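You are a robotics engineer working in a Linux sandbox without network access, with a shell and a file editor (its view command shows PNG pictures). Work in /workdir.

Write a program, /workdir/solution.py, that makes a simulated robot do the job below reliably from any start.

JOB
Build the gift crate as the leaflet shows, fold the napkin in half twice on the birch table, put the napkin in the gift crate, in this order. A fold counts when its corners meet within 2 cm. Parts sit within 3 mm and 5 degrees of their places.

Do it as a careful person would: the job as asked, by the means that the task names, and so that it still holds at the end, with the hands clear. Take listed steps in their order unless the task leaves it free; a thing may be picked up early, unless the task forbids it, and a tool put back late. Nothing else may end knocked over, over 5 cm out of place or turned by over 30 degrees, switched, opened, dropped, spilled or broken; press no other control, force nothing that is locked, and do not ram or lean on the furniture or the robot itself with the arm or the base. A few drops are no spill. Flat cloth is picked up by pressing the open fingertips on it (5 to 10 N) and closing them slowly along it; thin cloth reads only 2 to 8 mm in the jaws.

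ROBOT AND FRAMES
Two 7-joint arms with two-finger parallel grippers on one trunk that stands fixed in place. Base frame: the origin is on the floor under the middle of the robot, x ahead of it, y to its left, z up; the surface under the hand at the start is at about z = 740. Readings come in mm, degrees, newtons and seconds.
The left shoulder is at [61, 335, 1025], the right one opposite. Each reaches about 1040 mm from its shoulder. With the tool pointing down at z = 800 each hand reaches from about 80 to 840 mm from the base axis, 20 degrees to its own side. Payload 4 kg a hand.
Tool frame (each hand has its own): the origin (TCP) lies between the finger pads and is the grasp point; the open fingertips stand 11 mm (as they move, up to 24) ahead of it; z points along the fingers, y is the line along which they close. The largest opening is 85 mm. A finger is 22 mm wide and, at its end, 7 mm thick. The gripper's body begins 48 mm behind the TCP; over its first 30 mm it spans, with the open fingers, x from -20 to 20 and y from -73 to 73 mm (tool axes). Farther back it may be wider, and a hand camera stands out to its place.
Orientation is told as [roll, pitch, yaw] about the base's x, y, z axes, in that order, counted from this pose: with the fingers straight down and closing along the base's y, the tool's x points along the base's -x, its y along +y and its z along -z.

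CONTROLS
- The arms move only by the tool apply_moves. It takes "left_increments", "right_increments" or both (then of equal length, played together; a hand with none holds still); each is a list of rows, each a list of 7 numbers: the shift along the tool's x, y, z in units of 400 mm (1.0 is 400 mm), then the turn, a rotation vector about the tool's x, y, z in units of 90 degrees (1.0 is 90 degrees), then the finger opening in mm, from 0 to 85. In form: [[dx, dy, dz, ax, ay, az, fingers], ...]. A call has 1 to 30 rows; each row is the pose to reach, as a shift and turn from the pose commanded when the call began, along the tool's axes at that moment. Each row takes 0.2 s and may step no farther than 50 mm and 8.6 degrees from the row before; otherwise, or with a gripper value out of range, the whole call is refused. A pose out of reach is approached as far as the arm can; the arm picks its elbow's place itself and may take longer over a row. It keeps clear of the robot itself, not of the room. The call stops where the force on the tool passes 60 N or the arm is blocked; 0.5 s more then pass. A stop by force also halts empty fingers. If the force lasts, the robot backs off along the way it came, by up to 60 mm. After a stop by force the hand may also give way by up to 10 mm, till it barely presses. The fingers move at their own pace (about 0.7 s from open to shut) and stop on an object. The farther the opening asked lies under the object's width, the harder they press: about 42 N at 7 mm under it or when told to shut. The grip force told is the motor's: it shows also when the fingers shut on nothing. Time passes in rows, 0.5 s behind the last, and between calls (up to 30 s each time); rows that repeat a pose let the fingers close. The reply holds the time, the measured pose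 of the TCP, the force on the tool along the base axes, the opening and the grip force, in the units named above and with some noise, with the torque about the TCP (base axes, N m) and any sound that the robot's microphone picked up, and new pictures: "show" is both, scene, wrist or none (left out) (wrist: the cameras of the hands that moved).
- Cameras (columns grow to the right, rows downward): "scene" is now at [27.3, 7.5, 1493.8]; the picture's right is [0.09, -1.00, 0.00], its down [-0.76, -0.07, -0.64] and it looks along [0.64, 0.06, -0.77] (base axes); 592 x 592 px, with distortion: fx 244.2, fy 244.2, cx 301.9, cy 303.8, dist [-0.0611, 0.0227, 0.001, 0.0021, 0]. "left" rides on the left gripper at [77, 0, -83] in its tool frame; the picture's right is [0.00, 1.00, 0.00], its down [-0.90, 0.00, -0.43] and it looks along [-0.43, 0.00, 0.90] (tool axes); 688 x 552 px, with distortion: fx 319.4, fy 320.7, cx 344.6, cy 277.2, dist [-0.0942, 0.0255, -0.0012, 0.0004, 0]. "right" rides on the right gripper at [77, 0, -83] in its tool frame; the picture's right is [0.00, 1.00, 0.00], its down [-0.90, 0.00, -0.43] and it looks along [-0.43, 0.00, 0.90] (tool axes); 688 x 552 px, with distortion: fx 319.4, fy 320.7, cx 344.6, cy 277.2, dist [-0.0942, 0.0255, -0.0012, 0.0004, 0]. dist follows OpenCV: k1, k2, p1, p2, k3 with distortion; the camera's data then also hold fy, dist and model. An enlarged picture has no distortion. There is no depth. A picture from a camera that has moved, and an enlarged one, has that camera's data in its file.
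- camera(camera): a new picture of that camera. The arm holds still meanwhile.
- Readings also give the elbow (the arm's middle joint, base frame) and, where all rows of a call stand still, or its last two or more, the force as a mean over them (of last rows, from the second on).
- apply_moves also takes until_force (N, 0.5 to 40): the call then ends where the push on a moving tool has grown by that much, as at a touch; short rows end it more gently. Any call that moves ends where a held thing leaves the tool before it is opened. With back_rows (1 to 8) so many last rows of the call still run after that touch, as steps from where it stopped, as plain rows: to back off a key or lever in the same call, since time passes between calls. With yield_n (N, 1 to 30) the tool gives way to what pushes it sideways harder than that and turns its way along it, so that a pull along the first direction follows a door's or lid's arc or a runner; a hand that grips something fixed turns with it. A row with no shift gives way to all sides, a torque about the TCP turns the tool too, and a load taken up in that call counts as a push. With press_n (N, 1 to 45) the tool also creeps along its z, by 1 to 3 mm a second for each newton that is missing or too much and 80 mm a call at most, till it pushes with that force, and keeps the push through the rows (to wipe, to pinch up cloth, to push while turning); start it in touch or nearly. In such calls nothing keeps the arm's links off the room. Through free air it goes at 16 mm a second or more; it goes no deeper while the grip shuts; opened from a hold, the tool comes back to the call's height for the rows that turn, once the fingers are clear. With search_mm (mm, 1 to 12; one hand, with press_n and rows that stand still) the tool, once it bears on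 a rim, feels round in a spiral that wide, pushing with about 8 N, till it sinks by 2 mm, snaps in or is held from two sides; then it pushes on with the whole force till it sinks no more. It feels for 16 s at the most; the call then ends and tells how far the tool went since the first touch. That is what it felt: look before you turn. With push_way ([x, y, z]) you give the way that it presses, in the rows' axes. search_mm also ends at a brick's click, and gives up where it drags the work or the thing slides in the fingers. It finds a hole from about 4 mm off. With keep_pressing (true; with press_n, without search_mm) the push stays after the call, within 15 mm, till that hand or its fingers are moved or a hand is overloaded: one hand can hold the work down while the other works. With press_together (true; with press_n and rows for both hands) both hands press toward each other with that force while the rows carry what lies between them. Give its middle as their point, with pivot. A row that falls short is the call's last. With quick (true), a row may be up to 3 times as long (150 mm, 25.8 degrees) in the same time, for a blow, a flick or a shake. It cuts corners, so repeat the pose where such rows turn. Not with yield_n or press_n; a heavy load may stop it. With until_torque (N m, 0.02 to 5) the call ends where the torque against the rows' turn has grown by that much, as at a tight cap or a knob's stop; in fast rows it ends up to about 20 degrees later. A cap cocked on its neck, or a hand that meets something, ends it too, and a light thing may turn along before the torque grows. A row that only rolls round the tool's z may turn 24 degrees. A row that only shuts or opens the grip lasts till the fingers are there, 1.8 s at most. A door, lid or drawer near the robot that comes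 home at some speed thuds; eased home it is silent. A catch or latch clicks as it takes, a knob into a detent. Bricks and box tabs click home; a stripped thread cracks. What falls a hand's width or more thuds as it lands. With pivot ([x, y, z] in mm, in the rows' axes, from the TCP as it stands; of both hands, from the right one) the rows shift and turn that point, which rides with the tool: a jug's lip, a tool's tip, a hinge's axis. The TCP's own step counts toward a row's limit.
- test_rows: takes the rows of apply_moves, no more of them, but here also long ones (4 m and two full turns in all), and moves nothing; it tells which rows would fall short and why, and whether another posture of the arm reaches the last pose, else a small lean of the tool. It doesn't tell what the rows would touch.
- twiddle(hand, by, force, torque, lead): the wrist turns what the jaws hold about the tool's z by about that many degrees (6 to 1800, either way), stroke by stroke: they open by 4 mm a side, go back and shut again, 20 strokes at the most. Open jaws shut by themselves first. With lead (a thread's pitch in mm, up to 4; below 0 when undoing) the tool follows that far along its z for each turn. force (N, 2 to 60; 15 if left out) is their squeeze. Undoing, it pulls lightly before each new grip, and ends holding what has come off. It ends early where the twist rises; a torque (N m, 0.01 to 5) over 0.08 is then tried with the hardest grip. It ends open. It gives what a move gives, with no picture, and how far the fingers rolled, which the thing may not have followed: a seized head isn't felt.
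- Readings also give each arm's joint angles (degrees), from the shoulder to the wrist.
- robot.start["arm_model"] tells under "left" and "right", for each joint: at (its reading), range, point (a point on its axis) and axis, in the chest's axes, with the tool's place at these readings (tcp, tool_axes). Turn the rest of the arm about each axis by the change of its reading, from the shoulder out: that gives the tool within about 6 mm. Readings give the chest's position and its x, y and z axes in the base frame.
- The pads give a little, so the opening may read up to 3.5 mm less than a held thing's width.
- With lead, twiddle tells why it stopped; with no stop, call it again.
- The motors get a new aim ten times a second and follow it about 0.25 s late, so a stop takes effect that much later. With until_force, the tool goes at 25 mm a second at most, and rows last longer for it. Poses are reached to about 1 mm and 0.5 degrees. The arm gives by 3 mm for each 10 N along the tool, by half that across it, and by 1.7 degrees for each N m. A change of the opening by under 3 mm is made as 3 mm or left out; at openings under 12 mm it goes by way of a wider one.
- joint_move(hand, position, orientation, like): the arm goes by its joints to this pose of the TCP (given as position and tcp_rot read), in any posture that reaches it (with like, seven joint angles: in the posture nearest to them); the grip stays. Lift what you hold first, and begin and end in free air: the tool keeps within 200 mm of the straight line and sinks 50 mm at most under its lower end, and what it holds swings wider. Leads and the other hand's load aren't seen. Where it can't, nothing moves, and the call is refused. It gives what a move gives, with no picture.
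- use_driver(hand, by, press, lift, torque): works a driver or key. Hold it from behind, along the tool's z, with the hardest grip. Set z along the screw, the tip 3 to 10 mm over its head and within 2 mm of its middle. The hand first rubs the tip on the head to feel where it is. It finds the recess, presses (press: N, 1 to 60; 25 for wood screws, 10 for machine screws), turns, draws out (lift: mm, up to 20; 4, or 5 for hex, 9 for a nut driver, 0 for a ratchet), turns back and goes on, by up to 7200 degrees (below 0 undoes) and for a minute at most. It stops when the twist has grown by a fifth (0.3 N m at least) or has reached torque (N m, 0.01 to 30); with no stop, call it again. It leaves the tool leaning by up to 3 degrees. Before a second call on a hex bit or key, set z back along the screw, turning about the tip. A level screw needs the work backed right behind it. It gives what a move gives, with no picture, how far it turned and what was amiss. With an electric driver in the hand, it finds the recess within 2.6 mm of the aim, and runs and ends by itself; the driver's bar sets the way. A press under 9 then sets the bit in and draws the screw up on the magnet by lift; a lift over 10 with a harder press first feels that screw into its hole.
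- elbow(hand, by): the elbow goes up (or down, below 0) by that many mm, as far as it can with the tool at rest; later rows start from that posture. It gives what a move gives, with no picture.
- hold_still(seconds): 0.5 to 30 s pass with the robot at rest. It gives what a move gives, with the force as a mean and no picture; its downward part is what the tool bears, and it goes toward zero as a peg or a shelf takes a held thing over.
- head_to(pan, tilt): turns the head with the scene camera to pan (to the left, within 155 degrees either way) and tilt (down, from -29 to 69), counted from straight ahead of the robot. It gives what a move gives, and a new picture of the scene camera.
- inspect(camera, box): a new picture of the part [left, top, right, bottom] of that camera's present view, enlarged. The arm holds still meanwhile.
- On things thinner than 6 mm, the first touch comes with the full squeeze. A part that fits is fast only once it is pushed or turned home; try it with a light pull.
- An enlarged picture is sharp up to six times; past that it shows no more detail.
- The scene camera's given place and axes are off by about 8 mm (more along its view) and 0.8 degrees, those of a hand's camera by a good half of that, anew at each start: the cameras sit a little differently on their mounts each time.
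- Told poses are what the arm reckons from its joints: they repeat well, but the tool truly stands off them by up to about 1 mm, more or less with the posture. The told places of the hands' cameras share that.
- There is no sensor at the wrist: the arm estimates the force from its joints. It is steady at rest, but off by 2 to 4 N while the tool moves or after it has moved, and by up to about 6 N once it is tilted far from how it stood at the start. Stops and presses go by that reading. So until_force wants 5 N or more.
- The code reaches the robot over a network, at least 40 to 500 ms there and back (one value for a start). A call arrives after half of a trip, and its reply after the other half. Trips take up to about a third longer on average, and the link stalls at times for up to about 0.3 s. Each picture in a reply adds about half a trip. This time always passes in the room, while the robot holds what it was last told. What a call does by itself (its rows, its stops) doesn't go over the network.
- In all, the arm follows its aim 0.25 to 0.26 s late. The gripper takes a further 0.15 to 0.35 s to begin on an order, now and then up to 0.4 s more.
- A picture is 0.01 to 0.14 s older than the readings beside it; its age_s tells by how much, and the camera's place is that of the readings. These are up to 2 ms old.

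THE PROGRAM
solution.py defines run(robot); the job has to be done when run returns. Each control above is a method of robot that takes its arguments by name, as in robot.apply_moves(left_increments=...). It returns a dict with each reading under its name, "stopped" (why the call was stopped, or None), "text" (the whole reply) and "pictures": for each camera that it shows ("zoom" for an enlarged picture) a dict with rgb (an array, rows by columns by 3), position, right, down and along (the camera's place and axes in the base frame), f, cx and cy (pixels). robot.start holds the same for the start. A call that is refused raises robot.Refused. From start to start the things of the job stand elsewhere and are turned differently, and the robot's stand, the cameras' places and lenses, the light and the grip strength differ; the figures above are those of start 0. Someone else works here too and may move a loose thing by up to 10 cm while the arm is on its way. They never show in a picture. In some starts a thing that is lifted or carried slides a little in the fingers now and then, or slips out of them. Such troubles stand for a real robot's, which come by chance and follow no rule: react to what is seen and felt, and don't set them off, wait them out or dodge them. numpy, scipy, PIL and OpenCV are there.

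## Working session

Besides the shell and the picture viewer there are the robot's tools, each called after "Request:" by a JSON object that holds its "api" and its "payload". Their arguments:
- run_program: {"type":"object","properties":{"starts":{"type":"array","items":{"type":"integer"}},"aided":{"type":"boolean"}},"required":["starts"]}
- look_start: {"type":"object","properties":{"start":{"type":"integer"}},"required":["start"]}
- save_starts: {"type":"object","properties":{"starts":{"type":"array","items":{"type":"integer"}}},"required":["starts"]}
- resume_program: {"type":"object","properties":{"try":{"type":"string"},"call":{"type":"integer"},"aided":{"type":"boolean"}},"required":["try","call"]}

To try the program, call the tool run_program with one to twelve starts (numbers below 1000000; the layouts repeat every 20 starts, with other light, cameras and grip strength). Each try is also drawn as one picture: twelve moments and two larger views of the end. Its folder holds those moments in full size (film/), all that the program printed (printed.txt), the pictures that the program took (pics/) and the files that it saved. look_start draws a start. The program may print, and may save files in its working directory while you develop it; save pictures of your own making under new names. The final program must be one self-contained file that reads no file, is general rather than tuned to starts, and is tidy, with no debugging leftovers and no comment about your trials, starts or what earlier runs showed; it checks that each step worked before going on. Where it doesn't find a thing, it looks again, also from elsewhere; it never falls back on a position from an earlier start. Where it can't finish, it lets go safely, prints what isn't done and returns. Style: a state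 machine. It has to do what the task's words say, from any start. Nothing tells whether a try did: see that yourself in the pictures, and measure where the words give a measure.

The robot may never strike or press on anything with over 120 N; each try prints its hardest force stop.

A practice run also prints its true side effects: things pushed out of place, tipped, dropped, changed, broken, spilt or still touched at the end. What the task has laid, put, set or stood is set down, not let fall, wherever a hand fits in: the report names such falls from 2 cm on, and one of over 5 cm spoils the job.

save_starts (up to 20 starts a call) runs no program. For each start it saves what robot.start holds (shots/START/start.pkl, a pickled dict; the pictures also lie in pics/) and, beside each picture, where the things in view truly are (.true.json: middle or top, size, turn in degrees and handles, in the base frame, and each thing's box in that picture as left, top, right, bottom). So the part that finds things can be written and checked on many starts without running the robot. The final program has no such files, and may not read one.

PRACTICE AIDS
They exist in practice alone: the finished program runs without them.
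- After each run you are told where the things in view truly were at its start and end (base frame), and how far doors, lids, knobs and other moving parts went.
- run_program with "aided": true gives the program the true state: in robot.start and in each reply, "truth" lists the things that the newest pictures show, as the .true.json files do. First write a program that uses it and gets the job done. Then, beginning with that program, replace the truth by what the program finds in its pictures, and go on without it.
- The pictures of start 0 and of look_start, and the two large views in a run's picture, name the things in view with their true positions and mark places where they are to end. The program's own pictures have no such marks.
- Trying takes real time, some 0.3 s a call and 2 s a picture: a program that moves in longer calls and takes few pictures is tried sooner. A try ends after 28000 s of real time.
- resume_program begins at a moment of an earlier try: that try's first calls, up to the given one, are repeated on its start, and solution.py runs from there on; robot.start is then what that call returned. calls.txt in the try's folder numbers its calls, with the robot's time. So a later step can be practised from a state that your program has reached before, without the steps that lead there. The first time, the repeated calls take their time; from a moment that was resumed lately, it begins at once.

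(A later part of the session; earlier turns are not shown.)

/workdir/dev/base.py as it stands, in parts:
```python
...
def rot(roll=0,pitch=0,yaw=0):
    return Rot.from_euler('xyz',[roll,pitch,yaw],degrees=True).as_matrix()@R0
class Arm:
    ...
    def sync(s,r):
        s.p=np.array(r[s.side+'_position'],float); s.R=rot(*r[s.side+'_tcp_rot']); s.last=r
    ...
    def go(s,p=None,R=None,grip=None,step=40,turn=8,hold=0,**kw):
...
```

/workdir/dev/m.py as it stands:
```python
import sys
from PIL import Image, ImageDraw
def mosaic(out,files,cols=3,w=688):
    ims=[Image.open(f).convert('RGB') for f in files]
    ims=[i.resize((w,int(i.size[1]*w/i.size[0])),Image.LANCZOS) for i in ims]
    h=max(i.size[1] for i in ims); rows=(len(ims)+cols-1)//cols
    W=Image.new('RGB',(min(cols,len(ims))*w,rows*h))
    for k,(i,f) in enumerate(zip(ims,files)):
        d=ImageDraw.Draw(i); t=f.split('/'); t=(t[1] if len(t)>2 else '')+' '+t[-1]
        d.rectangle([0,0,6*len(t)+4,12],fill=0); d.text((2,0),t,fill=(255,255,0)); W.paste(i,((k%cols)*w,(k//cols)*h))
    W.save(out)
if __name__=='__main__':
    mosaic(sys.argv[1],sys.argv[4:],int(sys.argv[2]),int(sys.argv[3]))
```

View /workdir/v/a.png

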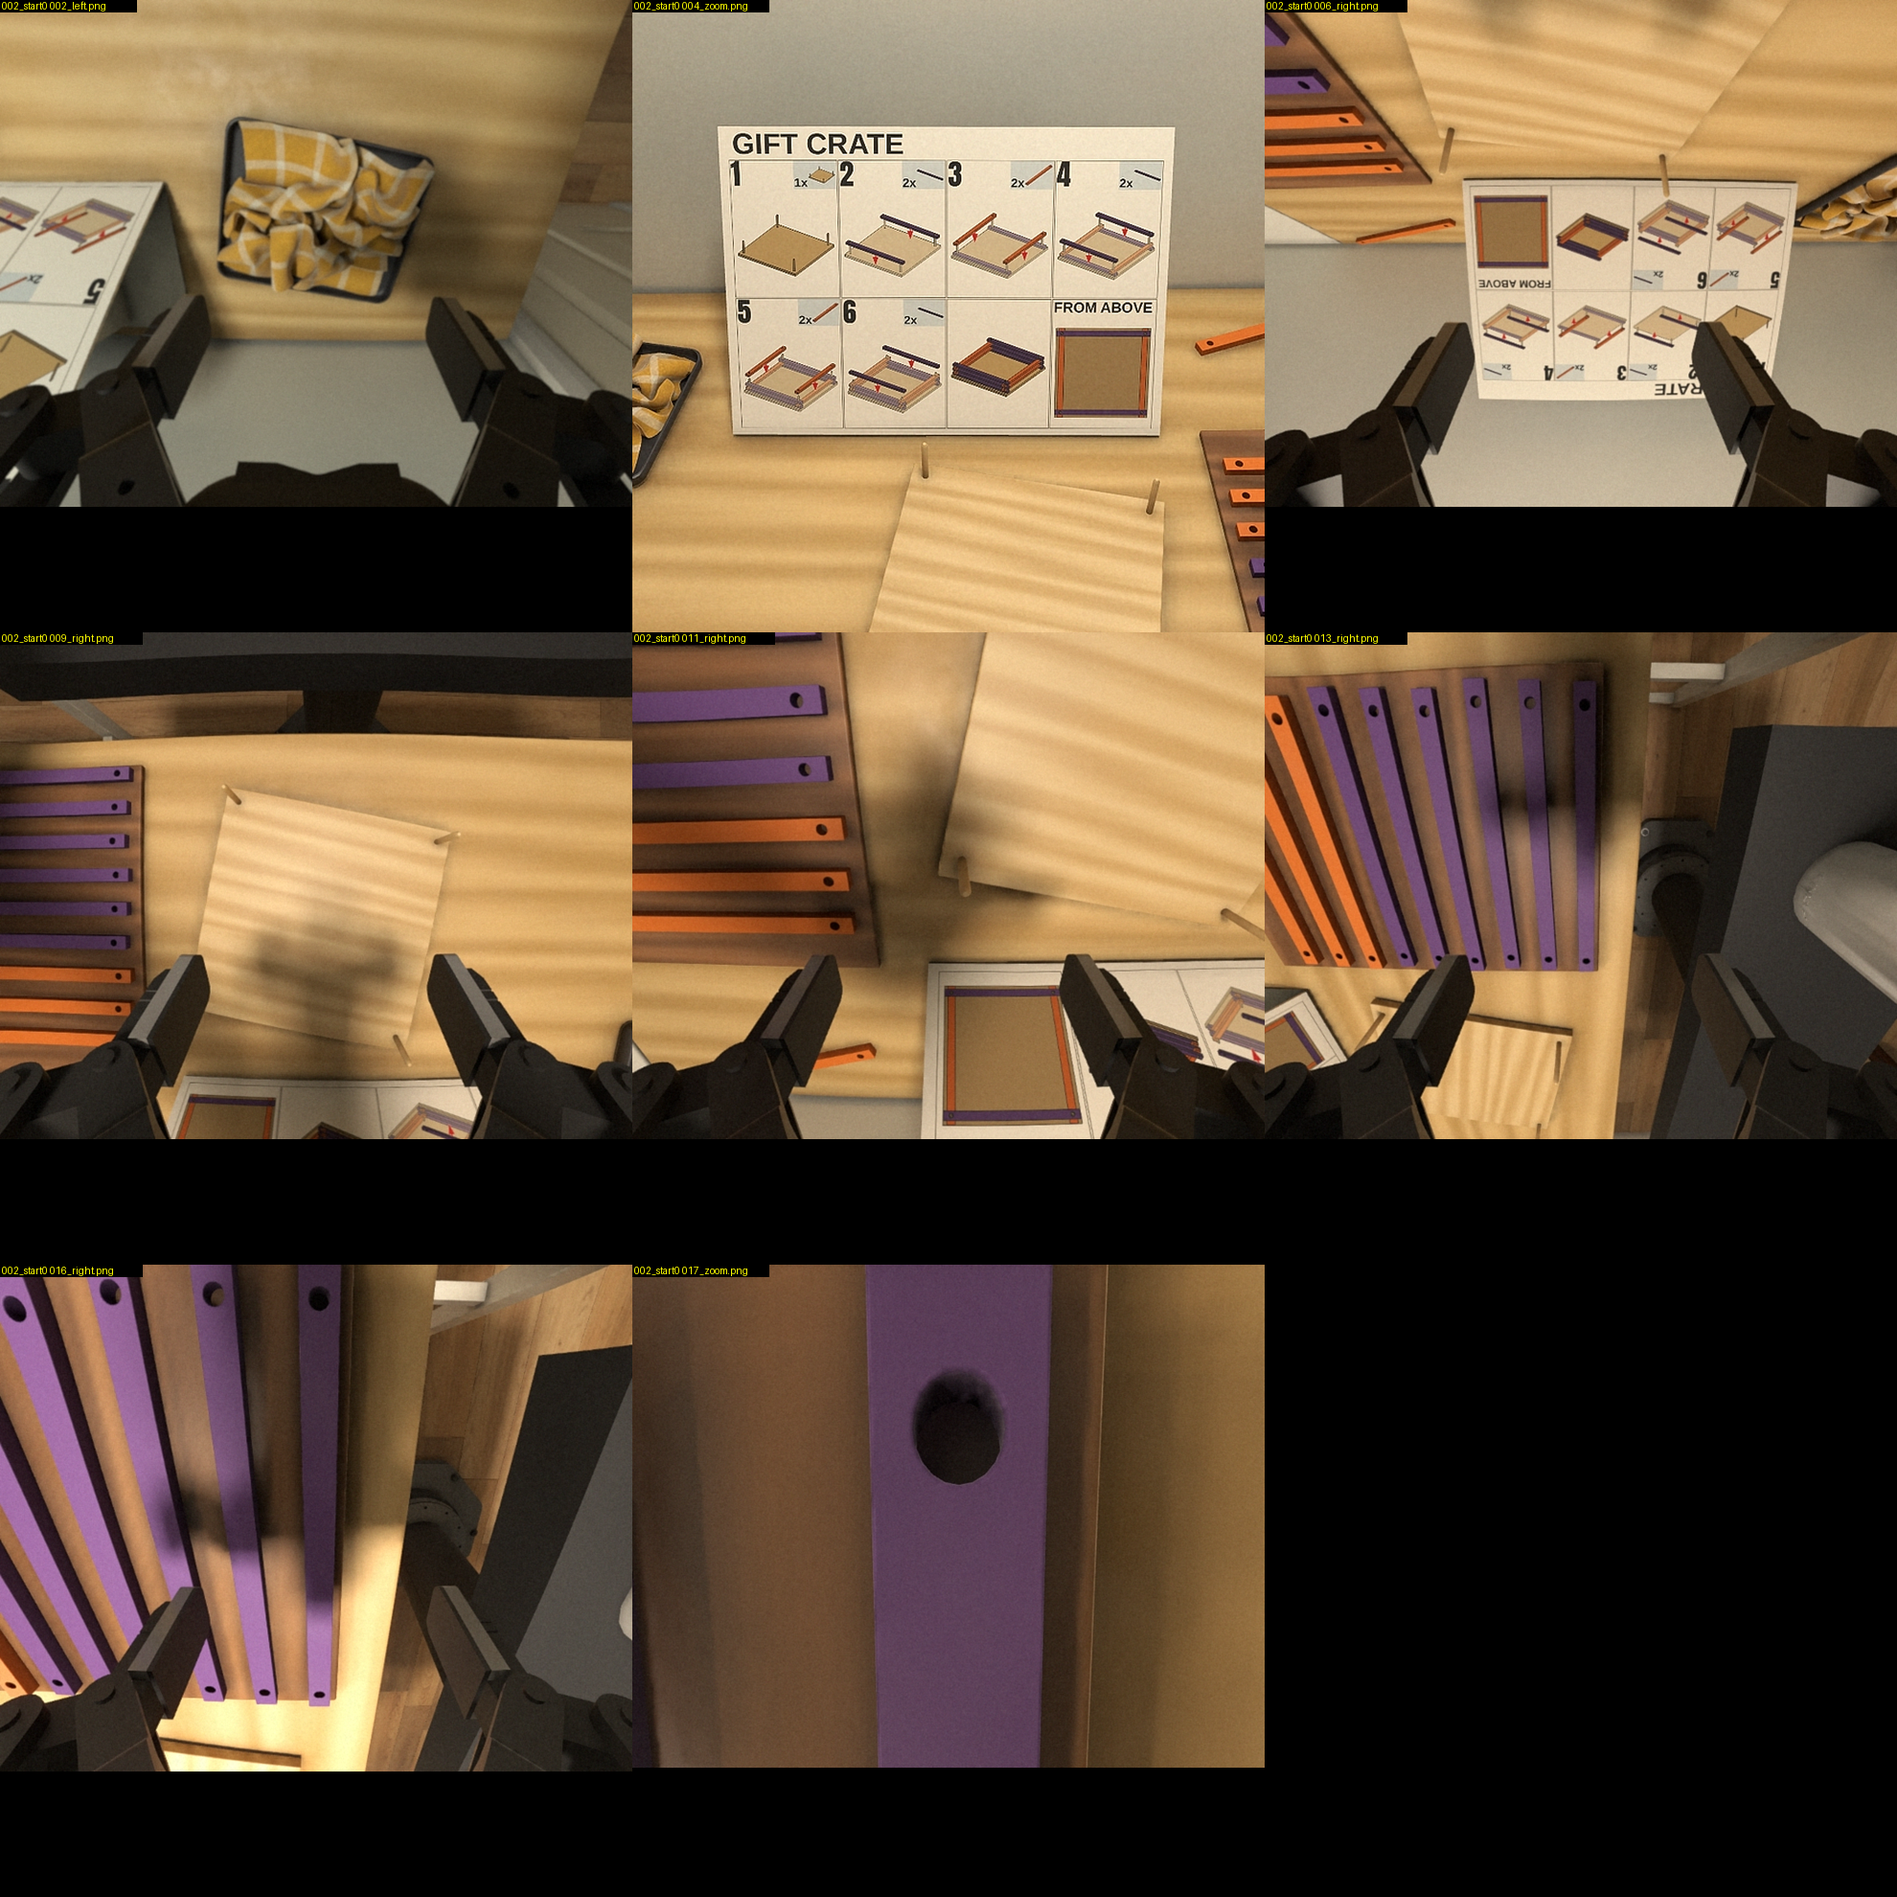

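```bash
cd /workdir; python3 -c "
import json,numpy as np,glob
for s in range(20):
    T=json.load(open(f'shots/{s}/pics/000_scene.true.json'))['things']
    n=[t for t in T if t['name']=='napkin'][0]; tb=[t for t in T if t['name']=='birch table'][0]; cr=[t for t in T if t['name']=='gift crate'][0];lf=[t for t in T if t['name']=='crate leaflet'][0]
    c=np.array(n['own_corners']); m=np.array(n['centre']); d=c[2]-c[1]; a=np.arctan2(d[1],d[0])
    R=np.array([[np.cos(a),np.sin(a)],[-np.sin(a),np.cos(a)]])
    print(s,round(np.degrees(a)),((c-m)[:,:2]@R.T).round().astype(int).tolist(),c[:,2],'rel table',(m-tb['top'])[:2],'crate',(np.array(cr['centre'])-tb['top'])[:2],'leaf',(np.array(lf['centre'])-tb['top'])[:2])
import pickle
for s in range(20):
    st=pickle.load(open(f'shots/{s}/start.pkl','rb'))
    print(s,[(c,p['rgb'].shape[:2],p['f'],p['dist'].round(3).tolist()[:2]) for c,p in st['pictures'].items()], st['left_joint angles'][-1], st['right_joint angles'][-1])
"; grep -o "{'name': 'napkin tray[^}]*}" runs/002_start0/printed.txt | head -1
```

```text
0 -13 [[-81, 89], [-76, -93], [78, -93], [79, 89]] [745. 756. 745. 745.] rel table [123. 328.] crate [ -95. -103.] leaf [177. -43.]
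1 -13 [[-81, 89], [-75, -93], [79, -93], [79, 89]] [745. 756. 745. 745.] rel table [116. 362.] crate [ -98. -120.] leaf [171. -64.]
2 -10 [[-81, 89], [-76, -93], [78, -93], [79, 88]] [745. 756. 745. 745.] rel table [163. 336.] crate [ -86. -124.] leaf [178. -45.]
3 -6 [[-80, 90], [-76, -93], [79, -93], [80, 88]] [745. 756. 745. 745.] rel table [173. 365.] crate [-107. -134.] leaf [151. -48.]
4 -3 [[-80, 89], [-76, -93], [79, -93], [80, 89]] [745. 756. 745. 745.] rel table [ 91. 286.] crate [-117. -111.] leaf [178. -49.]
5 25 [[-81, 89], [-76, -93], [79, -93], [78, 89]] [745. 756. 745. 745.] rel table [131. 319.] crate [ -94. -109.] leaf [156. -57.]
6 -1 [[-81, 88], [-76, -94], [78, -94], [79, 88]] [745. 756. 745. 745.] rel table [158. 294.] crate [-110. -120.] leaf [179. -43.]
7 -3 [[-81, 88], [-76, -93], [79, -93], [79, 89]] [745. 756. 745. 745.] rel table [177. 329.] crate [ -85. -119.] leaf [169. -46.]
8 7 [[-82, 90], [-76, -92], [78, -92], [79, 89]] [745. 756. 745. 745.] rel table [159. 311.] crate [ -94. -146.] leaf [168. -40.]
9 -19 [[-81, 88], [-75, -93], [78, -93], [79, 88]] [745. 756. 745. 745.] rel table [126. 403.] crate [ -84. -128.] leaf [170. -44.]
10 -18 [[-81, 89], [-76, -93], [79, -93], [79, 89]] [745. 756. 745. 745.] rel table [161. 327.] crate [ -78. -127.] leaf [177. -48.]
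11 -4 [[-81, 89], [-76, -93], [79, -93], [79, 89]] [745. 756. 745. 745.] rel table [110. 367.] crate [ -95. -138.] leaf [150. -58.]
12 5 [[-81, 89], [-75, -93], [79, -93], [79, 89]] [745. 756. 745. 745.] rel table [113. 341.] crate [ -75. -152.] leaf [175. -46.]
13 -25 [[-81, 89], [-75, -92], [79, -92], [79, 89]] [745. 756. 745. 745.] rel table [152. 356.] crate [-111. -103.] leaf [166. -46.]
14 13 [[-80, 89], [-75, -93], [80, -93], [79, 89]] [745. 756. 745. 745.] rel table [159. 317.] crate [ -96. -135.] leaf [168. -55.]
15 18 [[-80, 89], [-76, -93], [79, -93], [79, 88]] [745. 756. 745. 745.] rel table [152. 344.] crate [-115. -124.] leaf [178. -55.]
16 -6 [[-81, 89], [-75, -93], [79, -93], [79, 89]] [745. 756. 745. 745.] rel table [140. 375.] crate [-102. -146.] leaf [159. -47.]
17 -23 [[-81, 89], [-76, -93], [78, -93], [79, 89]] [745. 756. 745. 745.] rel table [132. 402.] crate [ -92. -103.] leaf [148. -44.]
18 11 [[-80, 89], [-76, -93], [78, -93], [80, 88]] [745. 756. 745. 745.] rel table [158. 330.] crate [ -90. -144.] leaf [168. -52.]
19 -12 [[-80, 89], [-76, -93], [79, -93], [80, 89]] [745. 756. 745. 745.] rel table [175. 292.] crate [ -97. -109.] leaf [165. -53.]
0 [('scene', (592, 592), 244.2, [-0.061, 0.023]), ('right', (552, 688), 319.4, [-0.094, 0.026]), ('left', (552, 688), 319.4, [-0.094, 0.026])] 140.4 139.5
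1 [('scene', (592, 592), 240.6, [-0.061, 0.023]), ('right', (552, 688), 319.4, [-0.094, 0.026]), ('left', (552, 688), 319.4, [-0.094, 0.026])] 151.4 -157.4
2 [('scene', (592, 592), 329.6, [-0.061, 0.023]), ('right', (552, 688), 319.4, [-0.094, 0.026]), ('left', (552, 688), 319.4, [-0.094, 0.026])] 141.8 133.9
3 [('scene', (592, 592), 275.7, [-0.061, 0.023]), ('right', (552, 688), 319.4, [-0.094, 0.026]), ('left', (552, 688), 319.4, [-0.094, 0.026])] 128.5 -146.9
4 [('scene', (592, 592), 264.3, [-0.061, 0.023]), ('right', (552, 688), 319.4, [-0.094, 0.026]), ('left', (552, 688), 319.4, [-0.094, 0.026])] 138.9 153.1
5 [('scene', (592, 592), 304.4, [-0.061, 0.023]), ('right', (552, 688), 319.4, [-0.094, 0.026]), ('left', (552, 688), 319.4, [-0.094, 0.026])] 135.2 -142.2
6 [('scene', (592, 592), 325.2, [-0.061, 0.023]), ('right', (552, 688), 319.4, [-0.094, 0.026]), ('left', (552, 688), 319.4, [-0.094, 0.026])] 138.2 -141.4
7 [('scene', (592, 592), 294.9, [-0.061, 0.023]), ('right', (552, 688), 319.4, [-0.094, 0.026]), ('left', (552, 688), 319.4, [-0.094, 0.026])] 124.9 -142.4
8 [('scene', (592, 592), 294.2, [-0.061, 0.023]), ('right', (552, 688), 319.4, [-0.094, 0.026]), ('left', (552, 688), 319.4, [-0.094, 0.026])] 143.5 139.5
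9 [('scene', (592, 592), 326.0, [-0.061, 0.023]), ('right', (552, 688), 319.4, [-0.094, 0.026]), ('left', (552, 688), 319.4, [-0.094, 0.026])] 143.5 142.4
10 [('scene', (592, 592), 330.6, [-0.061, 0.023]), ('right', (552, 688), 319.4, [-0.094, 0.026]), ('left', (552, 688), 319.4, [-0.094, 0.026])] 126.4 -137.6
11 [('scene', (592, 592), 311.8, [-0.061, 0.023]), ('right', (552, 688), 319.4, [-0.094, 0.026]), ('left', (552, 688), 319.4, [-0.094, 0.026])] 143.2 -139.1
12 [('scene', (592, 592), 238.9, [-0.061, 0.023]), ('right', (552, 688), 319.4, [-0.094, 0.026]), ('left', (552, 688), 319.4, [-0.094, 0.026])] 134.6 -146.4
13 [('scene', (592, 592), 270.0, [-0.061, 0.023]), ('right', (552, 688), 319.4, [-0.094, 0.026]), ('left', (552, 688), 319.4, [-0.094, 0.026])] 141.5 141.8
14 [('scene', (592, 592), 248.0, [-0.061, 0.023]), ('right', (552, 688), 319.4, [-0.094, 0.026]), ('left', (552, 688), 319.4, [-0.094, 0.026])] 141.0 -146.9
15 [('scene', (592, 592), 325.1, [-0.061, 0.023]), ('right', (552, 688), 319.4, [-0.094, 0.026]), ('left', (552, 688), 319.4, [-0.094, 0.026])] 143.7 138.2
16 [('scene', (592, 592), 330.4, [-0.061, 0.023]), ('right', (552, 688), 319.4, [-0.094, 0.026]), ('left', (552, 688), 319.4, [-0.094, 0.026])] 143.9 -140.5
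17 [('scene', (592, 592), 292.5, [-0.061, 0.023]), ('right', (552, 688), 319.4, [-0.094, 0.026]), ('left', (552, 688), 319.4, [-0.094, 0.026])] 141.8 142.8
18 [('scene', (592, 592), 251.2, [-0.061, 0.023]), ('right', (552, 688), 319.4, [-0.094, 0.026]), ('left', (552, 688), 319.4, [-0.094, 0.026])] 125.7 -143.8
19 [('scene', (592, 592), 293.3, [-0.061, 0.023]), ('right', (552, 688), 319.4, [-0.094, 0.026]), ('left', (552, 688), 319.4, [-0.094, 0.026])] 141.4 148.8
```

```bash
cd /workdir; cat >> dev/base.py <<'EOF'
def thing(r,name):
    for t in r.get('truth',[]):
        if t['name']==name and 'centre' in t: return t
def rd(r,s): return f"t={r['time_s']} p={r[s+'_position']} rot={r[s+'_tcp_rot']} F={r[s+'_ft_force']} w={r[s+'_grip_width']} ff={r[s+'_finger_force']} q={r[s+'_joint angles']} stop={r['stopped']}"
EOF
cat > dev/e2.py <<'EOF'
def run(robot):
    n=thing(robot.start,'napkin'); C=np.array(n['own_corners']); c=np.array(n['centre'])
    L=Arm(robot,'left'); R=Arm(robot,'right')
    # finger tip heights
    L.go([400,300,800])
    for w in (85,60,40,26,14,0):
        L.go([400,300,772],grip=w,hold=4)
        r=L.go([400,300,740],step=2,until_force=5); print(w,rd(r,'left'))
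        r=robot.hold_still(seconds=0.5); print(w,rd(r,'left'))
    L.go([400,300,900],grip=85)
    r=L.go([c[0]+10,c[1],900],rot(0,15,0)); r=robot.camera(camera='left'); print(thing(r,'napkin tray'))
    robot.inspect(camera='left',box=[170,60,520,340])
    d=(c-C[1])[:2]; d/=np.linalg.norm(d)
    g=C[1][:2]+d*42
    yaw=np.degrees(np.arctan2(d[1],d[0])); print(yaw)
    r=L.go([g[0],g[1],820],rot(0,0,yaw),grip=30); print(rd(r,'left')); robot.camera(camera='left')
    r=L.go([g[0],g[1],785])
    r=L.go([g[0],g[1],750],step=3,until_force=5); print(rd(r,'left'))
    rows=[[0,0,0,0,0,0,w] for w in (30,30,30,27,24,21,18,15,12,0,0,0)]
    r=robot.apply_moves(left_increments=rows,press_n=7,show='wrist'); print(r['text']); L.sync(r); L.grip=0
    r=L.go(L.p+[0,0,100],step=15,show='both'); print(rd(r,'left'),thing(r,'napkin'))
    r=L.go(L.p+[0,0,200],step=25,show='both'); print(rd(r,'left'),thing(r,'napkin'))
    r=L.go([480,300,1200],step=25,show='both'); print(rd(r,'left'),thing(r,'napkin'))
EOF
cat dev/base.py dev/e2.py > solution.py
```

```text
(no output)
```

Request:
{"api": "run_program", "payload": {"starts": [0], "aided": true}}

```text
start 0: the program ran to its end; ended at 57 s after 31 calls; force stops 0; side effects: none; picture: runs/003_start0/film.png
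truly, at the start (base frame, mm): gift crate middle [453.0, -53.0, 770.0], turned -102.0 degrees; purple slat middle [298.0, -368.0, 752.0], turned -90.0 degrees; purple slat middle [334.0, -370.0, 752.0], turned -90.0 degrees; orange slat middle [511.0, -368.0, 752.0], turned -90.0 degrees; orange slat middle [547.0, -370.0, 752.0], turned -90.0 degrees; purple slat middle [369.0, -372.0, 752.0], turned -90.0 degrees; purple slat middle [405.0, -368.0, 752.0], turned -90.0 degrees; orange slat middle [582.0, -372.0, 752.0], turned -90.0 degrees; orange slat middle [780.0, -375.0, 744.0], turned -71.0 degrees; purple slat middle [440.0, -370.0, 752.0], turned -90.0 degrees; purple slat middle [476.0, -372.0, 752.0], turned -90.0 degrees; napkin middle [671.0, 378.0, 759.0], its own corners [[612.0, 483.0, 745.0], [576.0, 305.0, 756.0], [726.0, 270.0, 745.0], [768.0, 447.0, 745.0]], 30% lying open; birch table top [548.0, 50.0, 740.0], turned -90.0 degrees; gift crate top [453.0, -53.0, 751.0], turned -102.0 degrees; crate leaflet middle [725.0, 7.0, 873.0], turned -91.0 degrees; slat board middle [458.0, -370.0, 744.0], turned -90.0 degrees
truly, at the end (base frame, mm): gift crate middle [453.0, -53.0, 770.0], turned -102.0 degrees; purple slat middle [298.0, -368.0, 752.0], turned -90.0 degrees; purple slat middle [334.0, -370.0, 752.0], turned -90.0 degrees; orange slat middle [511.0, -368.0, 752.0], turned -90.0 degrees; orange slat middle [547.0, -370.0, 752.0], turned -90.0 degrees; purple slat middle [369.0, -372.0, 752.0], turned -90.0 degrees; purple slat middle [405.0, -368.0, 752.0], turned -90.0 degrees; orange slat middle [582.0, -372.0, 752.0], turned -90.0 degrees; orange slat middle [780.0, -375.0, 744.0], turned -71.0 degrees; purple slat middle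 [440.0, -370.0, 752.0], turned -90.0 degrees; purple slat middle [476.0, -372.0, 752.0], turned -90.0 degrees; napkin middle [670.0, 378.0, 759.0], its own corners [[613.0, 484.0, 745.0], [583.0, 297.0, 745.0], [726.0, 270.0, 746.0], [768.0, 447.0, 745.0]], 30% lying open; birch table top [548.0, 50.0, 740.0], turned -90.0 degrees; gift crate top [453.0, -53.0, 751.0], turned -102.0 degrees; slat board middle [458.0, -370.0, 744.0], turned -90.0 degrees
one
t=41.4 p=[609.8, 331.0, 769.2] rot=[0.1, -0.1, 37.4] F=[-1.7, 0.6, 1.9] w=30.0 ff=0.0 q=[-22.0, 58.0, -41.7, 82.7, 43.2, 55.9, 111.6] stop=stopped in row 7 (left hand): the force on the tool changed by as much as was asked; the commanded pose now lies on the row's line, as far along as the tool got
time_s: 50.4
left_position: [610.0, 330.8, 769.4]
left_tcp_rot: [-0.2, -0.2, 37.4]
left_ft_force: [-1.4, 2.8, 7.3]
left_mean force: [-0.88, 1.88, 6.88]
left_moment: [-0.37, -0.07, 0.0]
left_grip_width: 0.3
left_finger_force: 0.7
left_joint angles: [-22.1, 57.9, -41.7, 82.9, 43.1, 55.5, 111.6]
left_elbow: [385.8, 469.8, 1252.0]
right_position: [450.7, -303.5, 1058.6]
right_tcp_rot: [0.0, -0.1, 0.1]
right_ft_force: [-0.2, -1.7, 0.9]
right_mean force: [-0.15, -1.63, 0.7]
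right_moment: [0.11, 0.03, 0.03]
right_grip_width: 85.1
right_finger_force: 0.1
right_joint angles: [-46.8, 35.5, -87.1, 89.5, 35.5, 88.7, 139.5]
right_elbow: [215.1, -512.1, 1370.9]
left joints allow a turn about the tool's z of: [80.0, -360.0]
chest position: [-0.1, -0.2, 1024.7]
chest axes: [[1.0, 0.0, 0.0001], [0.0, 1.0, 0.0001], [-0.0001, -0.0001, 1.0]]
head pan, tilt: [5.1, 50.0]
t=52.4 p=[609.3, 331.1, 866.2] rot=[-0.2, -0.1, 37.4] F=[-0.4, 1.5, 0.6] w=0.0 ff=0.1 q=[-23.7, 50.3, -46.1, 78.5, 37.2, 66.4, 116.0] stop=None {'name': 'napkin', 'centre': [670.0, 378.0, 759.0], 'corners': [[583.0, 297.0, 745.0], [726.0, 270.0, 746.0], [768.0, 447.0, 745.0], [613.0, 484.0, 745.0]], 'top_z': 795.0, 'own_corners': [[613.0, 484.0, 745.0], [583.0, 297.0, 745.0], [726.0, 270.0, 746.0], [768.0, 447.0, 745.0]], 'lies_open': 0.3}
t=54.8 p=[609.7, 331.2, 1065.9] rot=[-0.1, -0.1, 37.4] F=[0.3, 1.2, 0.4] w=0.0 ff=0.2 q=[-20.5, 41.0, -49.2, 54.8, 29.9, 94.7, 124.8] stop=None {'name': 'napkin', 'centre': [670.0, 378.0, 759.0], 'corners': [[583.0, 297.0, 745.0], [726.0, 270.0, 746.0], [768.0, 447.0, 745.0], [613.0, 484.0, 745.0]], 'top_z': 795.0, 'own_corners': [[613.0, 484.0, 745.0], [583.0, 297.0, 745.0], [726.0, 270.0, 746.0], [768.0, 447.0, 745.0]], 'lies_open': 0.3}
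t=57.0 p=[480.3, 300.4, 1196.3] rot=[-0.2, -0.2, 37.5] F=[-0.2, 1.5, 1.4] w=0.0 ff=0.0 q=[-27.3, 23.2, -55.9, 58.8, 20.0, 106.4, 122.2] stop=None {'name': 'napkin', 'centre': [670.0, 378.0, 759.0], 'corners': [[583.0, 297.0, 745.0], [726.0, 270.0, 746.0], [768.0, 447.0, 745.0], [613.0, 484.0, 745.0]], 'top_z': 795.0, 'own_corners': [[613.0, 484.0, 745.0], [583.0, 297.0, 745.0], [726.0, 270.0, 746.0], [768.0, 447.0, 745.0]], 'lies_open': 0.3}
```

```bash
cd /workdir; R=$(ls -d runs/* | tail -1); ls $R/pics | grep png | tr '\n' ' '; head -16 $R/printed.txt | cut -c1-220
```

```text
000_left.png 000_right.png 000_scene.png 028_left.png 029_zoom.png 031_left.png 035_left.png 037_left.png 037_scene.png 038_left.png 038_scene.png 039_left.png 039_scene.png 85 t=7.8 p=[400.6, 299.7, 751.0] rot=[0.0, 0.0, 0.1] F=[-0.4, 1.7, 1.0] w=85.1 ff=0.4 q=[-9.7, 39.0, -20.0, 126.0, 37.4, 20.7, 138.3] stop=stopped in row 14 (left hand): the force on the tool changed by as much as was as
85 t=8.8 p=[400.8, 299.6, 751.0] rot=[0.0, 0.0, 0.0] F=[-0.4, 1.7, 0.5] w=85.1 ff=0.1 q=[-9.7, 39.0, -20.0, 126.0, 37.4, 20.7, 138.3] stop=None
60 t=12.6 p=[400.3, 300.0, 758.8] rot=[0.0, 0.0, 0.0] F=[0.1, 1.1, 2.8] w=60.5 ff=0.0 q=[-11.1, 38.0, -21.8, 125.8, 36.8, 22.4, 138.9] stop=stopped in row 8 (left hand): the force on the tool changed by as much as was as
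60 t=13.7 p=[400.4, 299.9, 758.8] rot=[0.0, 0.0, 0.0] F=[0.2, 0.8, 2.2] w=60.5 ff=0.1 q=[-11.1, 38.0, -21.8, 125.8, 36.9, 22.3, 138.9] stop=None
40 t=17.1 p=[400.2, 299.3, 762.4] rot=[0.0, 0.1, 0.0] F=[0.6, 0.1, 2.5] w=40.3 ff=0.0 q=[-11.7, 37.6, -22.7, 125.7, 36.6, 23.2, 139.0] stop=stopped in row 7 (left hand): the force on the tool changed by as much as was as
40 t=18.2 p=[400.4, 299.4, 762.4] rot=[0.0, 0.1, 0.0] F=[0.8, 0.2, 1.8] w=40.3 ff=0.1 q=[-11.7, 37.6, -22.7, 125.7, 36.6, 23.2, 139.0] stop=None
26 t=21.5 p=[399.4, 300.5, 763.9] rot=[0.0, 0.1, 0.0] F=[-2.0, 1.9, 2.1] w=26.3 ff=0.1 q=[-12.1, 37.4, -23.1, 125.8, 36.7, 23.4, 139.1] stop=stopped in row 6 (left hand): the force on the tool changed by as much as was a
26 t=22.6 p=[399.5, 300.6, 763.9] rot=[0.0, 0.1, 0.0] F=[-1.9, 2.1, 1.7] w=26.3 ff=0.1 q=[-12.1, 37.4, -23.1, 125.8, 36.7, 23.4, 139.1] stop=None
14 t=25.8 p=[400.2, 299.8, 764.4] rot=[0.0, 0.1, 0.0] F=[-1.7, -0.4, 1.5] w=14.3 ff=0.0 q=[-12.2, 37.5, -23.3, 125.6, 36.8, 23.7, 138.9] stop=stopped in row 6 (left hand): the force on the tool changed by as much as was 
14 t=26.9 p=[400.2, 299.8, 764.4] rot=[0.0, 0.1, 0.0] F=[-1.7, -0.4, 1.2] w=14.3 ff=0.0 q=[-12.2, 37.5, -23.3, 125.6, 36.8, 23.7, 138.9] stop=None
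0 t=30.2 p=[400.0, 300.0, 764.0] rot=[0.0, 0.1, 0.0] F=[-1.2, -0.8, 1.1] w=0.0 ff=31.2 q=[-12.3, 37.5, -23.4, 125.7, 37.0, 23.6, 138.7] stop=stopped in row 6 (left hand): the force on the tool changed by as much as was a
0 t=31.2 p=[400.1, 300.1, 764.0] rot=[0.0, 0.1, 0.0] F=[-1.0, -0.6, 0.7] w=0.0 ff=31.1 q=[-12.3, 37.5, -23.4, 125.6, 37.0, 23.6, 138.7] stop=None
{'name': 'napkin tray', 'centre': [672.0, 377.0, 748.0], 'size': [200.0, 170.0, 16.0], 'yaw': -101.0, 'tilt': 0, 'foot_top_z': [740.0, 756.0]}
37.539433873831655
t=38.5 p=[609.1, 331.2, 819.3] rot=[0.1, -0.2, 37.5] F=[0.3, -0.3, 1.4] w=30.0 ff=0.0 q=[-22.5, 53.5, -43.2, 81.1, 39.3, 60.9, 114.2] stop=None
t=41.4 p=[609.8, 331.0, 769.2] rot=[0.1, -0.1, 37.4] F=[-1.7, 0.6, 1.9] w=30.0 ff=0.0 q=[-22.0, 58.0, -41.7, 82.7, 43.2, 55.9, 111.6] stop=stopped in row 7 (left hand): the force on the tool changed by as much as was ask
```

```bash
cd /workdir; P=runs/003_start0/pics; python3 dev/m.py v/a.png 2 800 $P/029_zoom.png $P/031_left.png $P/035_left.png $P/037_left.png
```

```text
(no output)
```

View /workdir/v/a.png

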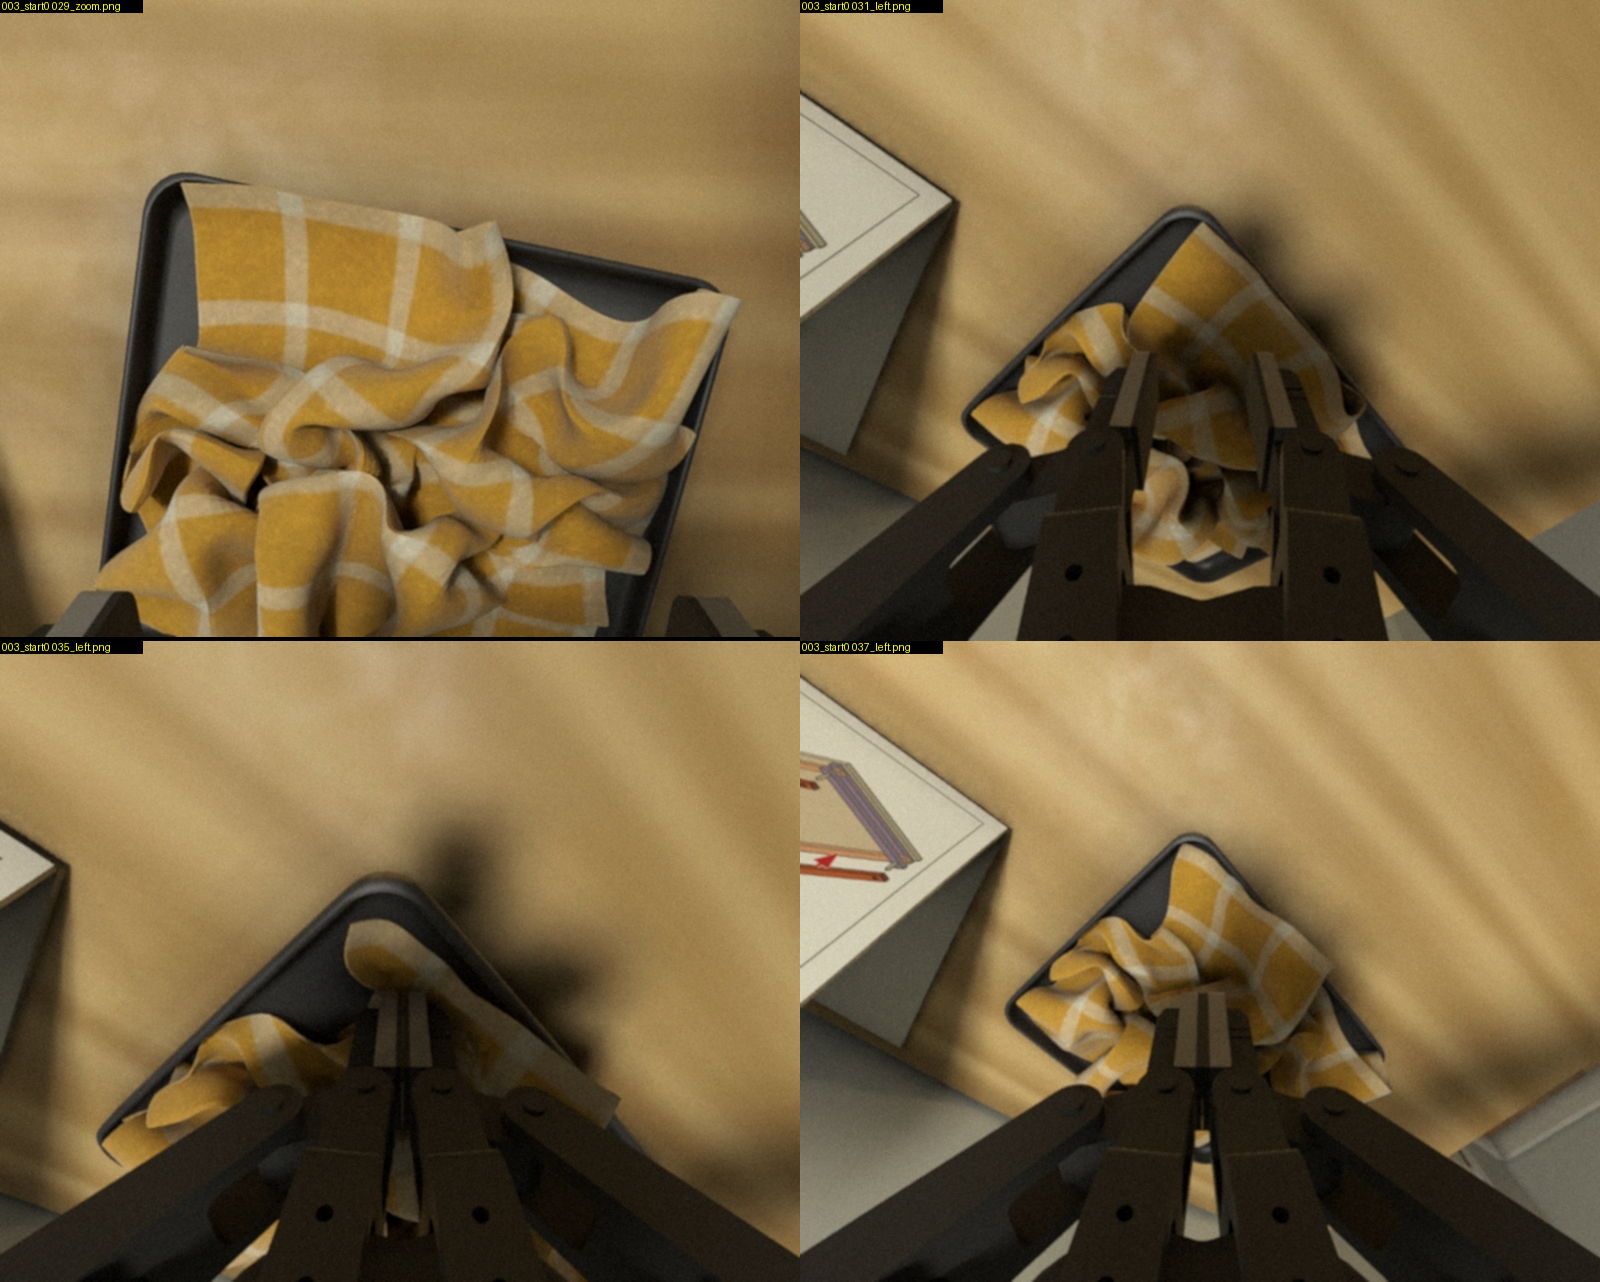

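```bash
cd /workdir; cat >> dev/base.py <<'EOF'
def nap(r):
    t=thing(r,'napkin')
    return None if t is None else (np.array(t['own_corners']).astype(int).tolist(),t['top_z'],t['lies_open'])
def pinch(A,w0,press=7,dw=3,show='none'):
    ws=[w0,w0]+list(np.arange(w0-dw,11,-dw))+[0,0,0]
    r=A.robot.apply_moves(**{A.side+'_increments':[[0,0,0,0,0,0,float(w)] for w in ws]},press_n=press,show=show); A.sync(r); A.grip=0
    return r
EOF
cat > dev/e3.py <<'EOF'
def run(robot):
    n=thing(robot.start,'napkin'); C=np.array(n['own_corners']); c=np.array(n['centre'])
    L=Arm(robot,'left'); R=Arm(robot,'right')
    d=(c-C[1])[:2]; d/=np.linalg.norm(d)
    g=C[1][:2]+d*42
    yaw=np.degrees(np.arctan2(d[1],d[0])); print(yaw)
    for w in (45,60):
        r=L.go([g[0],g[1],820],rot(0,0,yaw),grip=w)
        r=L.go([g[0],g[1],785])
        r=L.go([g[0],g[1],750],step=3,until_force=5); print(rd(r,'left'))
        r=pinch(L,w,show='wrist'); print(rd(r,'left'))
        r=L.go(L.p+[0,0,60],step=15,show='wrist'); print(rd(r,'left'),nap(r))
        if r['left_grip_width']>1: break
    r=L.go(L.p+[0,0,240],step=25,show='both'); print(rd(r,'left'),nap(r))
    r=L.go([480,300,1200],step=25,show='both'); print(rd(r,'left'),nap(r))
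    r=R.go([470,-100,1000],rot(60,0,0)); print(rd(r,'right'))
    robot.camera(camera='right')
EOF
cat dev/base.py dev/e3.py > solution.py
```

```text
(no output)
```

Request:
{"api": "run_program", "payload": {"starts": [0], "aided": true}}

```text
start 0: the program ran to its end; ended at 45 s after 14 calls; force stops 0; side effects: gift napkin is still touched; picture: runs/004_start0/film.png
truly, at the start (base frame, mm): gift crate middle [453.0, -53.0, 770.0], turned -102.0 degrees; purple slat middle [298.0, -368.0, 752.0], turned -90.0 degrees; purple slat middle [334.0, -370.0, 752.0], turned -90.0 degrees; orange slat middle [511.0, -368.0, 752.0], turned -90.0 degrees; orange slat middle [547.0, -370.0, 752.0], turned -90.0 degrees; purple slat middle [369.0, -372.0, 752.0], turned -90.0 degrees; purple slat middle [405.0, -368.0, 752.0], turned -90.0 degrees; orange slat middle [582.0, -372.0, 752.0], turned -90.0 degrees; orange slat middle [780.0, -375.0, 744.0], turned -71.0 degrees; purple slat middle [440.0, -370.0, 752.0], turned -90.0 degrees; purple slat middle [476.0, -372.0, 752.0], turned -90.0 degrees; napkin middle [671.0, 378.0, 759.0], its own corners [[612.0, 483.0, 745.0], [576.0, 305.0, 756.0], [726.0, 270.0, 745.0], [768.0, 447.0, 745.0]], 30% lying open; birch table top [548.0, 50.0, 740.0], turned -90.0 degrees; gift crate top [453.0, -53.0, 751.0], turned -102.0 degrees; crate leaflet middle [725.0, 7.0, 873.0], turned -91.0 degrees; slat board middle [458.0, -370.0, 744.0], turned -90.0 degrees
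truly, at the end (base frame, mm): gift crate middle [453.0, -53.0, 770.0], turned -102.0 degrees; purple slat middle [298.0, -368.0, 752.0], turned -90.0 degrees; purple slat middle [334.0, -370.0, 752.0], turned -90.0 degrees; orange slat middle [511.0, -368.0, 752.0], turned -90.0 degrees; orange slat middle [547.0, -370.0, 752.0], turned -90.0 degrees; purple slat middle [369.0, -372.0, 752.0], turned -90.0 degrees; purple slat middle [405.0, -368.0, 752.0], turned -90.0 degrees; orange slat middle [582.0, -372.0, 752.0], turned -90.0 degrees; purple slat middle [440.0, -370.0, 752.0], turned -90.0 degrees; purple slat middle [476.0, -372.0, 752.0], turned -90.0 degrees; napkin middle [502.0, 313.0, 1024.0], its own corners [[504.0, 281.0, 915.0], [451.0, 290.0, 1175.0], [438.0, 290.0, 969.0], [531.0, 341.0, 831.0]], 13% lying open; birch table top [548.0, 50.0, 740.0], turned -90.0 degrees; gift crate top [453.0, -53.0, 751.0], turned -102.0 degrees; crate leaflet middle [725.0, 7.0, 873.0], turned -91.0 degrees; slat board middle [458.0, -370.0, 744.0], turned -90.0 degrees
37.539433873831655
t=5.0 p=[610.0, 330.2, 769.4] rot=[-0.1, 0.0, 37.4] F=[-0.2, -0.4, 1.7] w=45.1 ff=0.6 q=[-11.4, 52.1, -20.1, 83.1, 21.2, 48.5, 126.8] stop=stopped in row 8 (left hand): the force on the tool changed by as much as was asked; the commanded pose now lies on the row's line, as far along as the tool got
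t=15.4 p=[610.9, 329.3, 769.6] rot=[-0.2, -0.2, 37.6] F=[0.9, -0.1, 6.6] w=0.0 ff=31.2 q=[-11.3, 52.1, -20.2, 83.0, 21.3, 48.4, 126.5] stop=None
t=17.0 p=[609.6, 329.8, 825.4] rot=[0.0, 0.1, 37.6] F=[-0.9, 0.2, 0.5] w=0.0 ff=30.9 q=[-12.4, 47.4, -22.2, 81.0, 19.7, 55.5, 127.9] stop=None ([[613, 487, 745], [571, 319, 763], [725, 270, 745], [767, 448, 745]], 795.0, 0.3)
t=20.5 p=[608.5, 331.6, 775.8] rot=[0.3, 0.4, 37.6] F=[-0.5, 0.9, 3.2] w=60.8 ff=0.6 q=[-11.9, 51.7, -21.0, 82.6, 21.5, 50.1, 126.6] stop=stopped in row 5 (left hand): the force on the tool changed by as much as was asked; the commanded pose now lies on the row's line, as far along as the tool got
t=36.4 p=[609.4, 332.0, 770.0] rot=[-0.1, 0.0, 37.4] F=[-0.2, 0.6, 6.4] w=2.5 ff=41.7 q=[-12.1, 52.1, -21.0, 83.3, 22.1, 48.6, 126.4] stop=None
t=38.0 p=[608.7, 331.8, 827.0] rot=[0.0, 0.1, 37.4] F=[-0.6, -0.2, 1.0] w=2.5 ff=41.8 q=[-13.1, 47.3, -23.1, 81.1, 20.3, 55.8, 127.7] stop=None ([[612, 488, 745], [580, 325, 807], [721, 268, 745], [765, 446, 745]], 823.0, 0.29)
t=40.6 p=[609.5, 330.7, 1066.5] rot=[0.0, 0.2, 37.4] F=[-0.3, 1.1, 2.7] w=2.5 ff=41.9 q=[-12.3, 36.6, -27.0, 54.7, 15.6, 91.9, 133.2] stop=None ([[614, 313, 790], [580, 323, 1044], [575, 313, 838], [676, 424, 745]], 1062.0, 0.16)
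t=42.8 p=[480.4, 298.7, 1197.2] rot=[0.0, 0.1, 37.4] F=[0.9, 2.5, 1.1] w=2.5 ff=41.6 q=[-14.3, 18.6, -30.1, 58.6, 9.4, 105.1, 130.6] stop=None ([[491, 281, 915], [451, 290, 1175], [432, 285, 971], [509, 340, 830]], 1193.0, 0.13)
t=45.0 p=[470.1, -100.0, 1000.7] rot=[59.8, -0.1, 0.0] F=[-1.2, -2.1, -0.5] w=85.1 ff=0.1 q=[-49.2, 71.4, -93.3, 108.2, 27.8, 40.1, 142.8] stop=None
```

```bash
cd /workdir; R=$(ls -d runs/* | tail -1); python3 dev/m.py v/a.png 4 480 $(ls $R/pics/*.png | tail -n +4)
```

```text
(no output)
```

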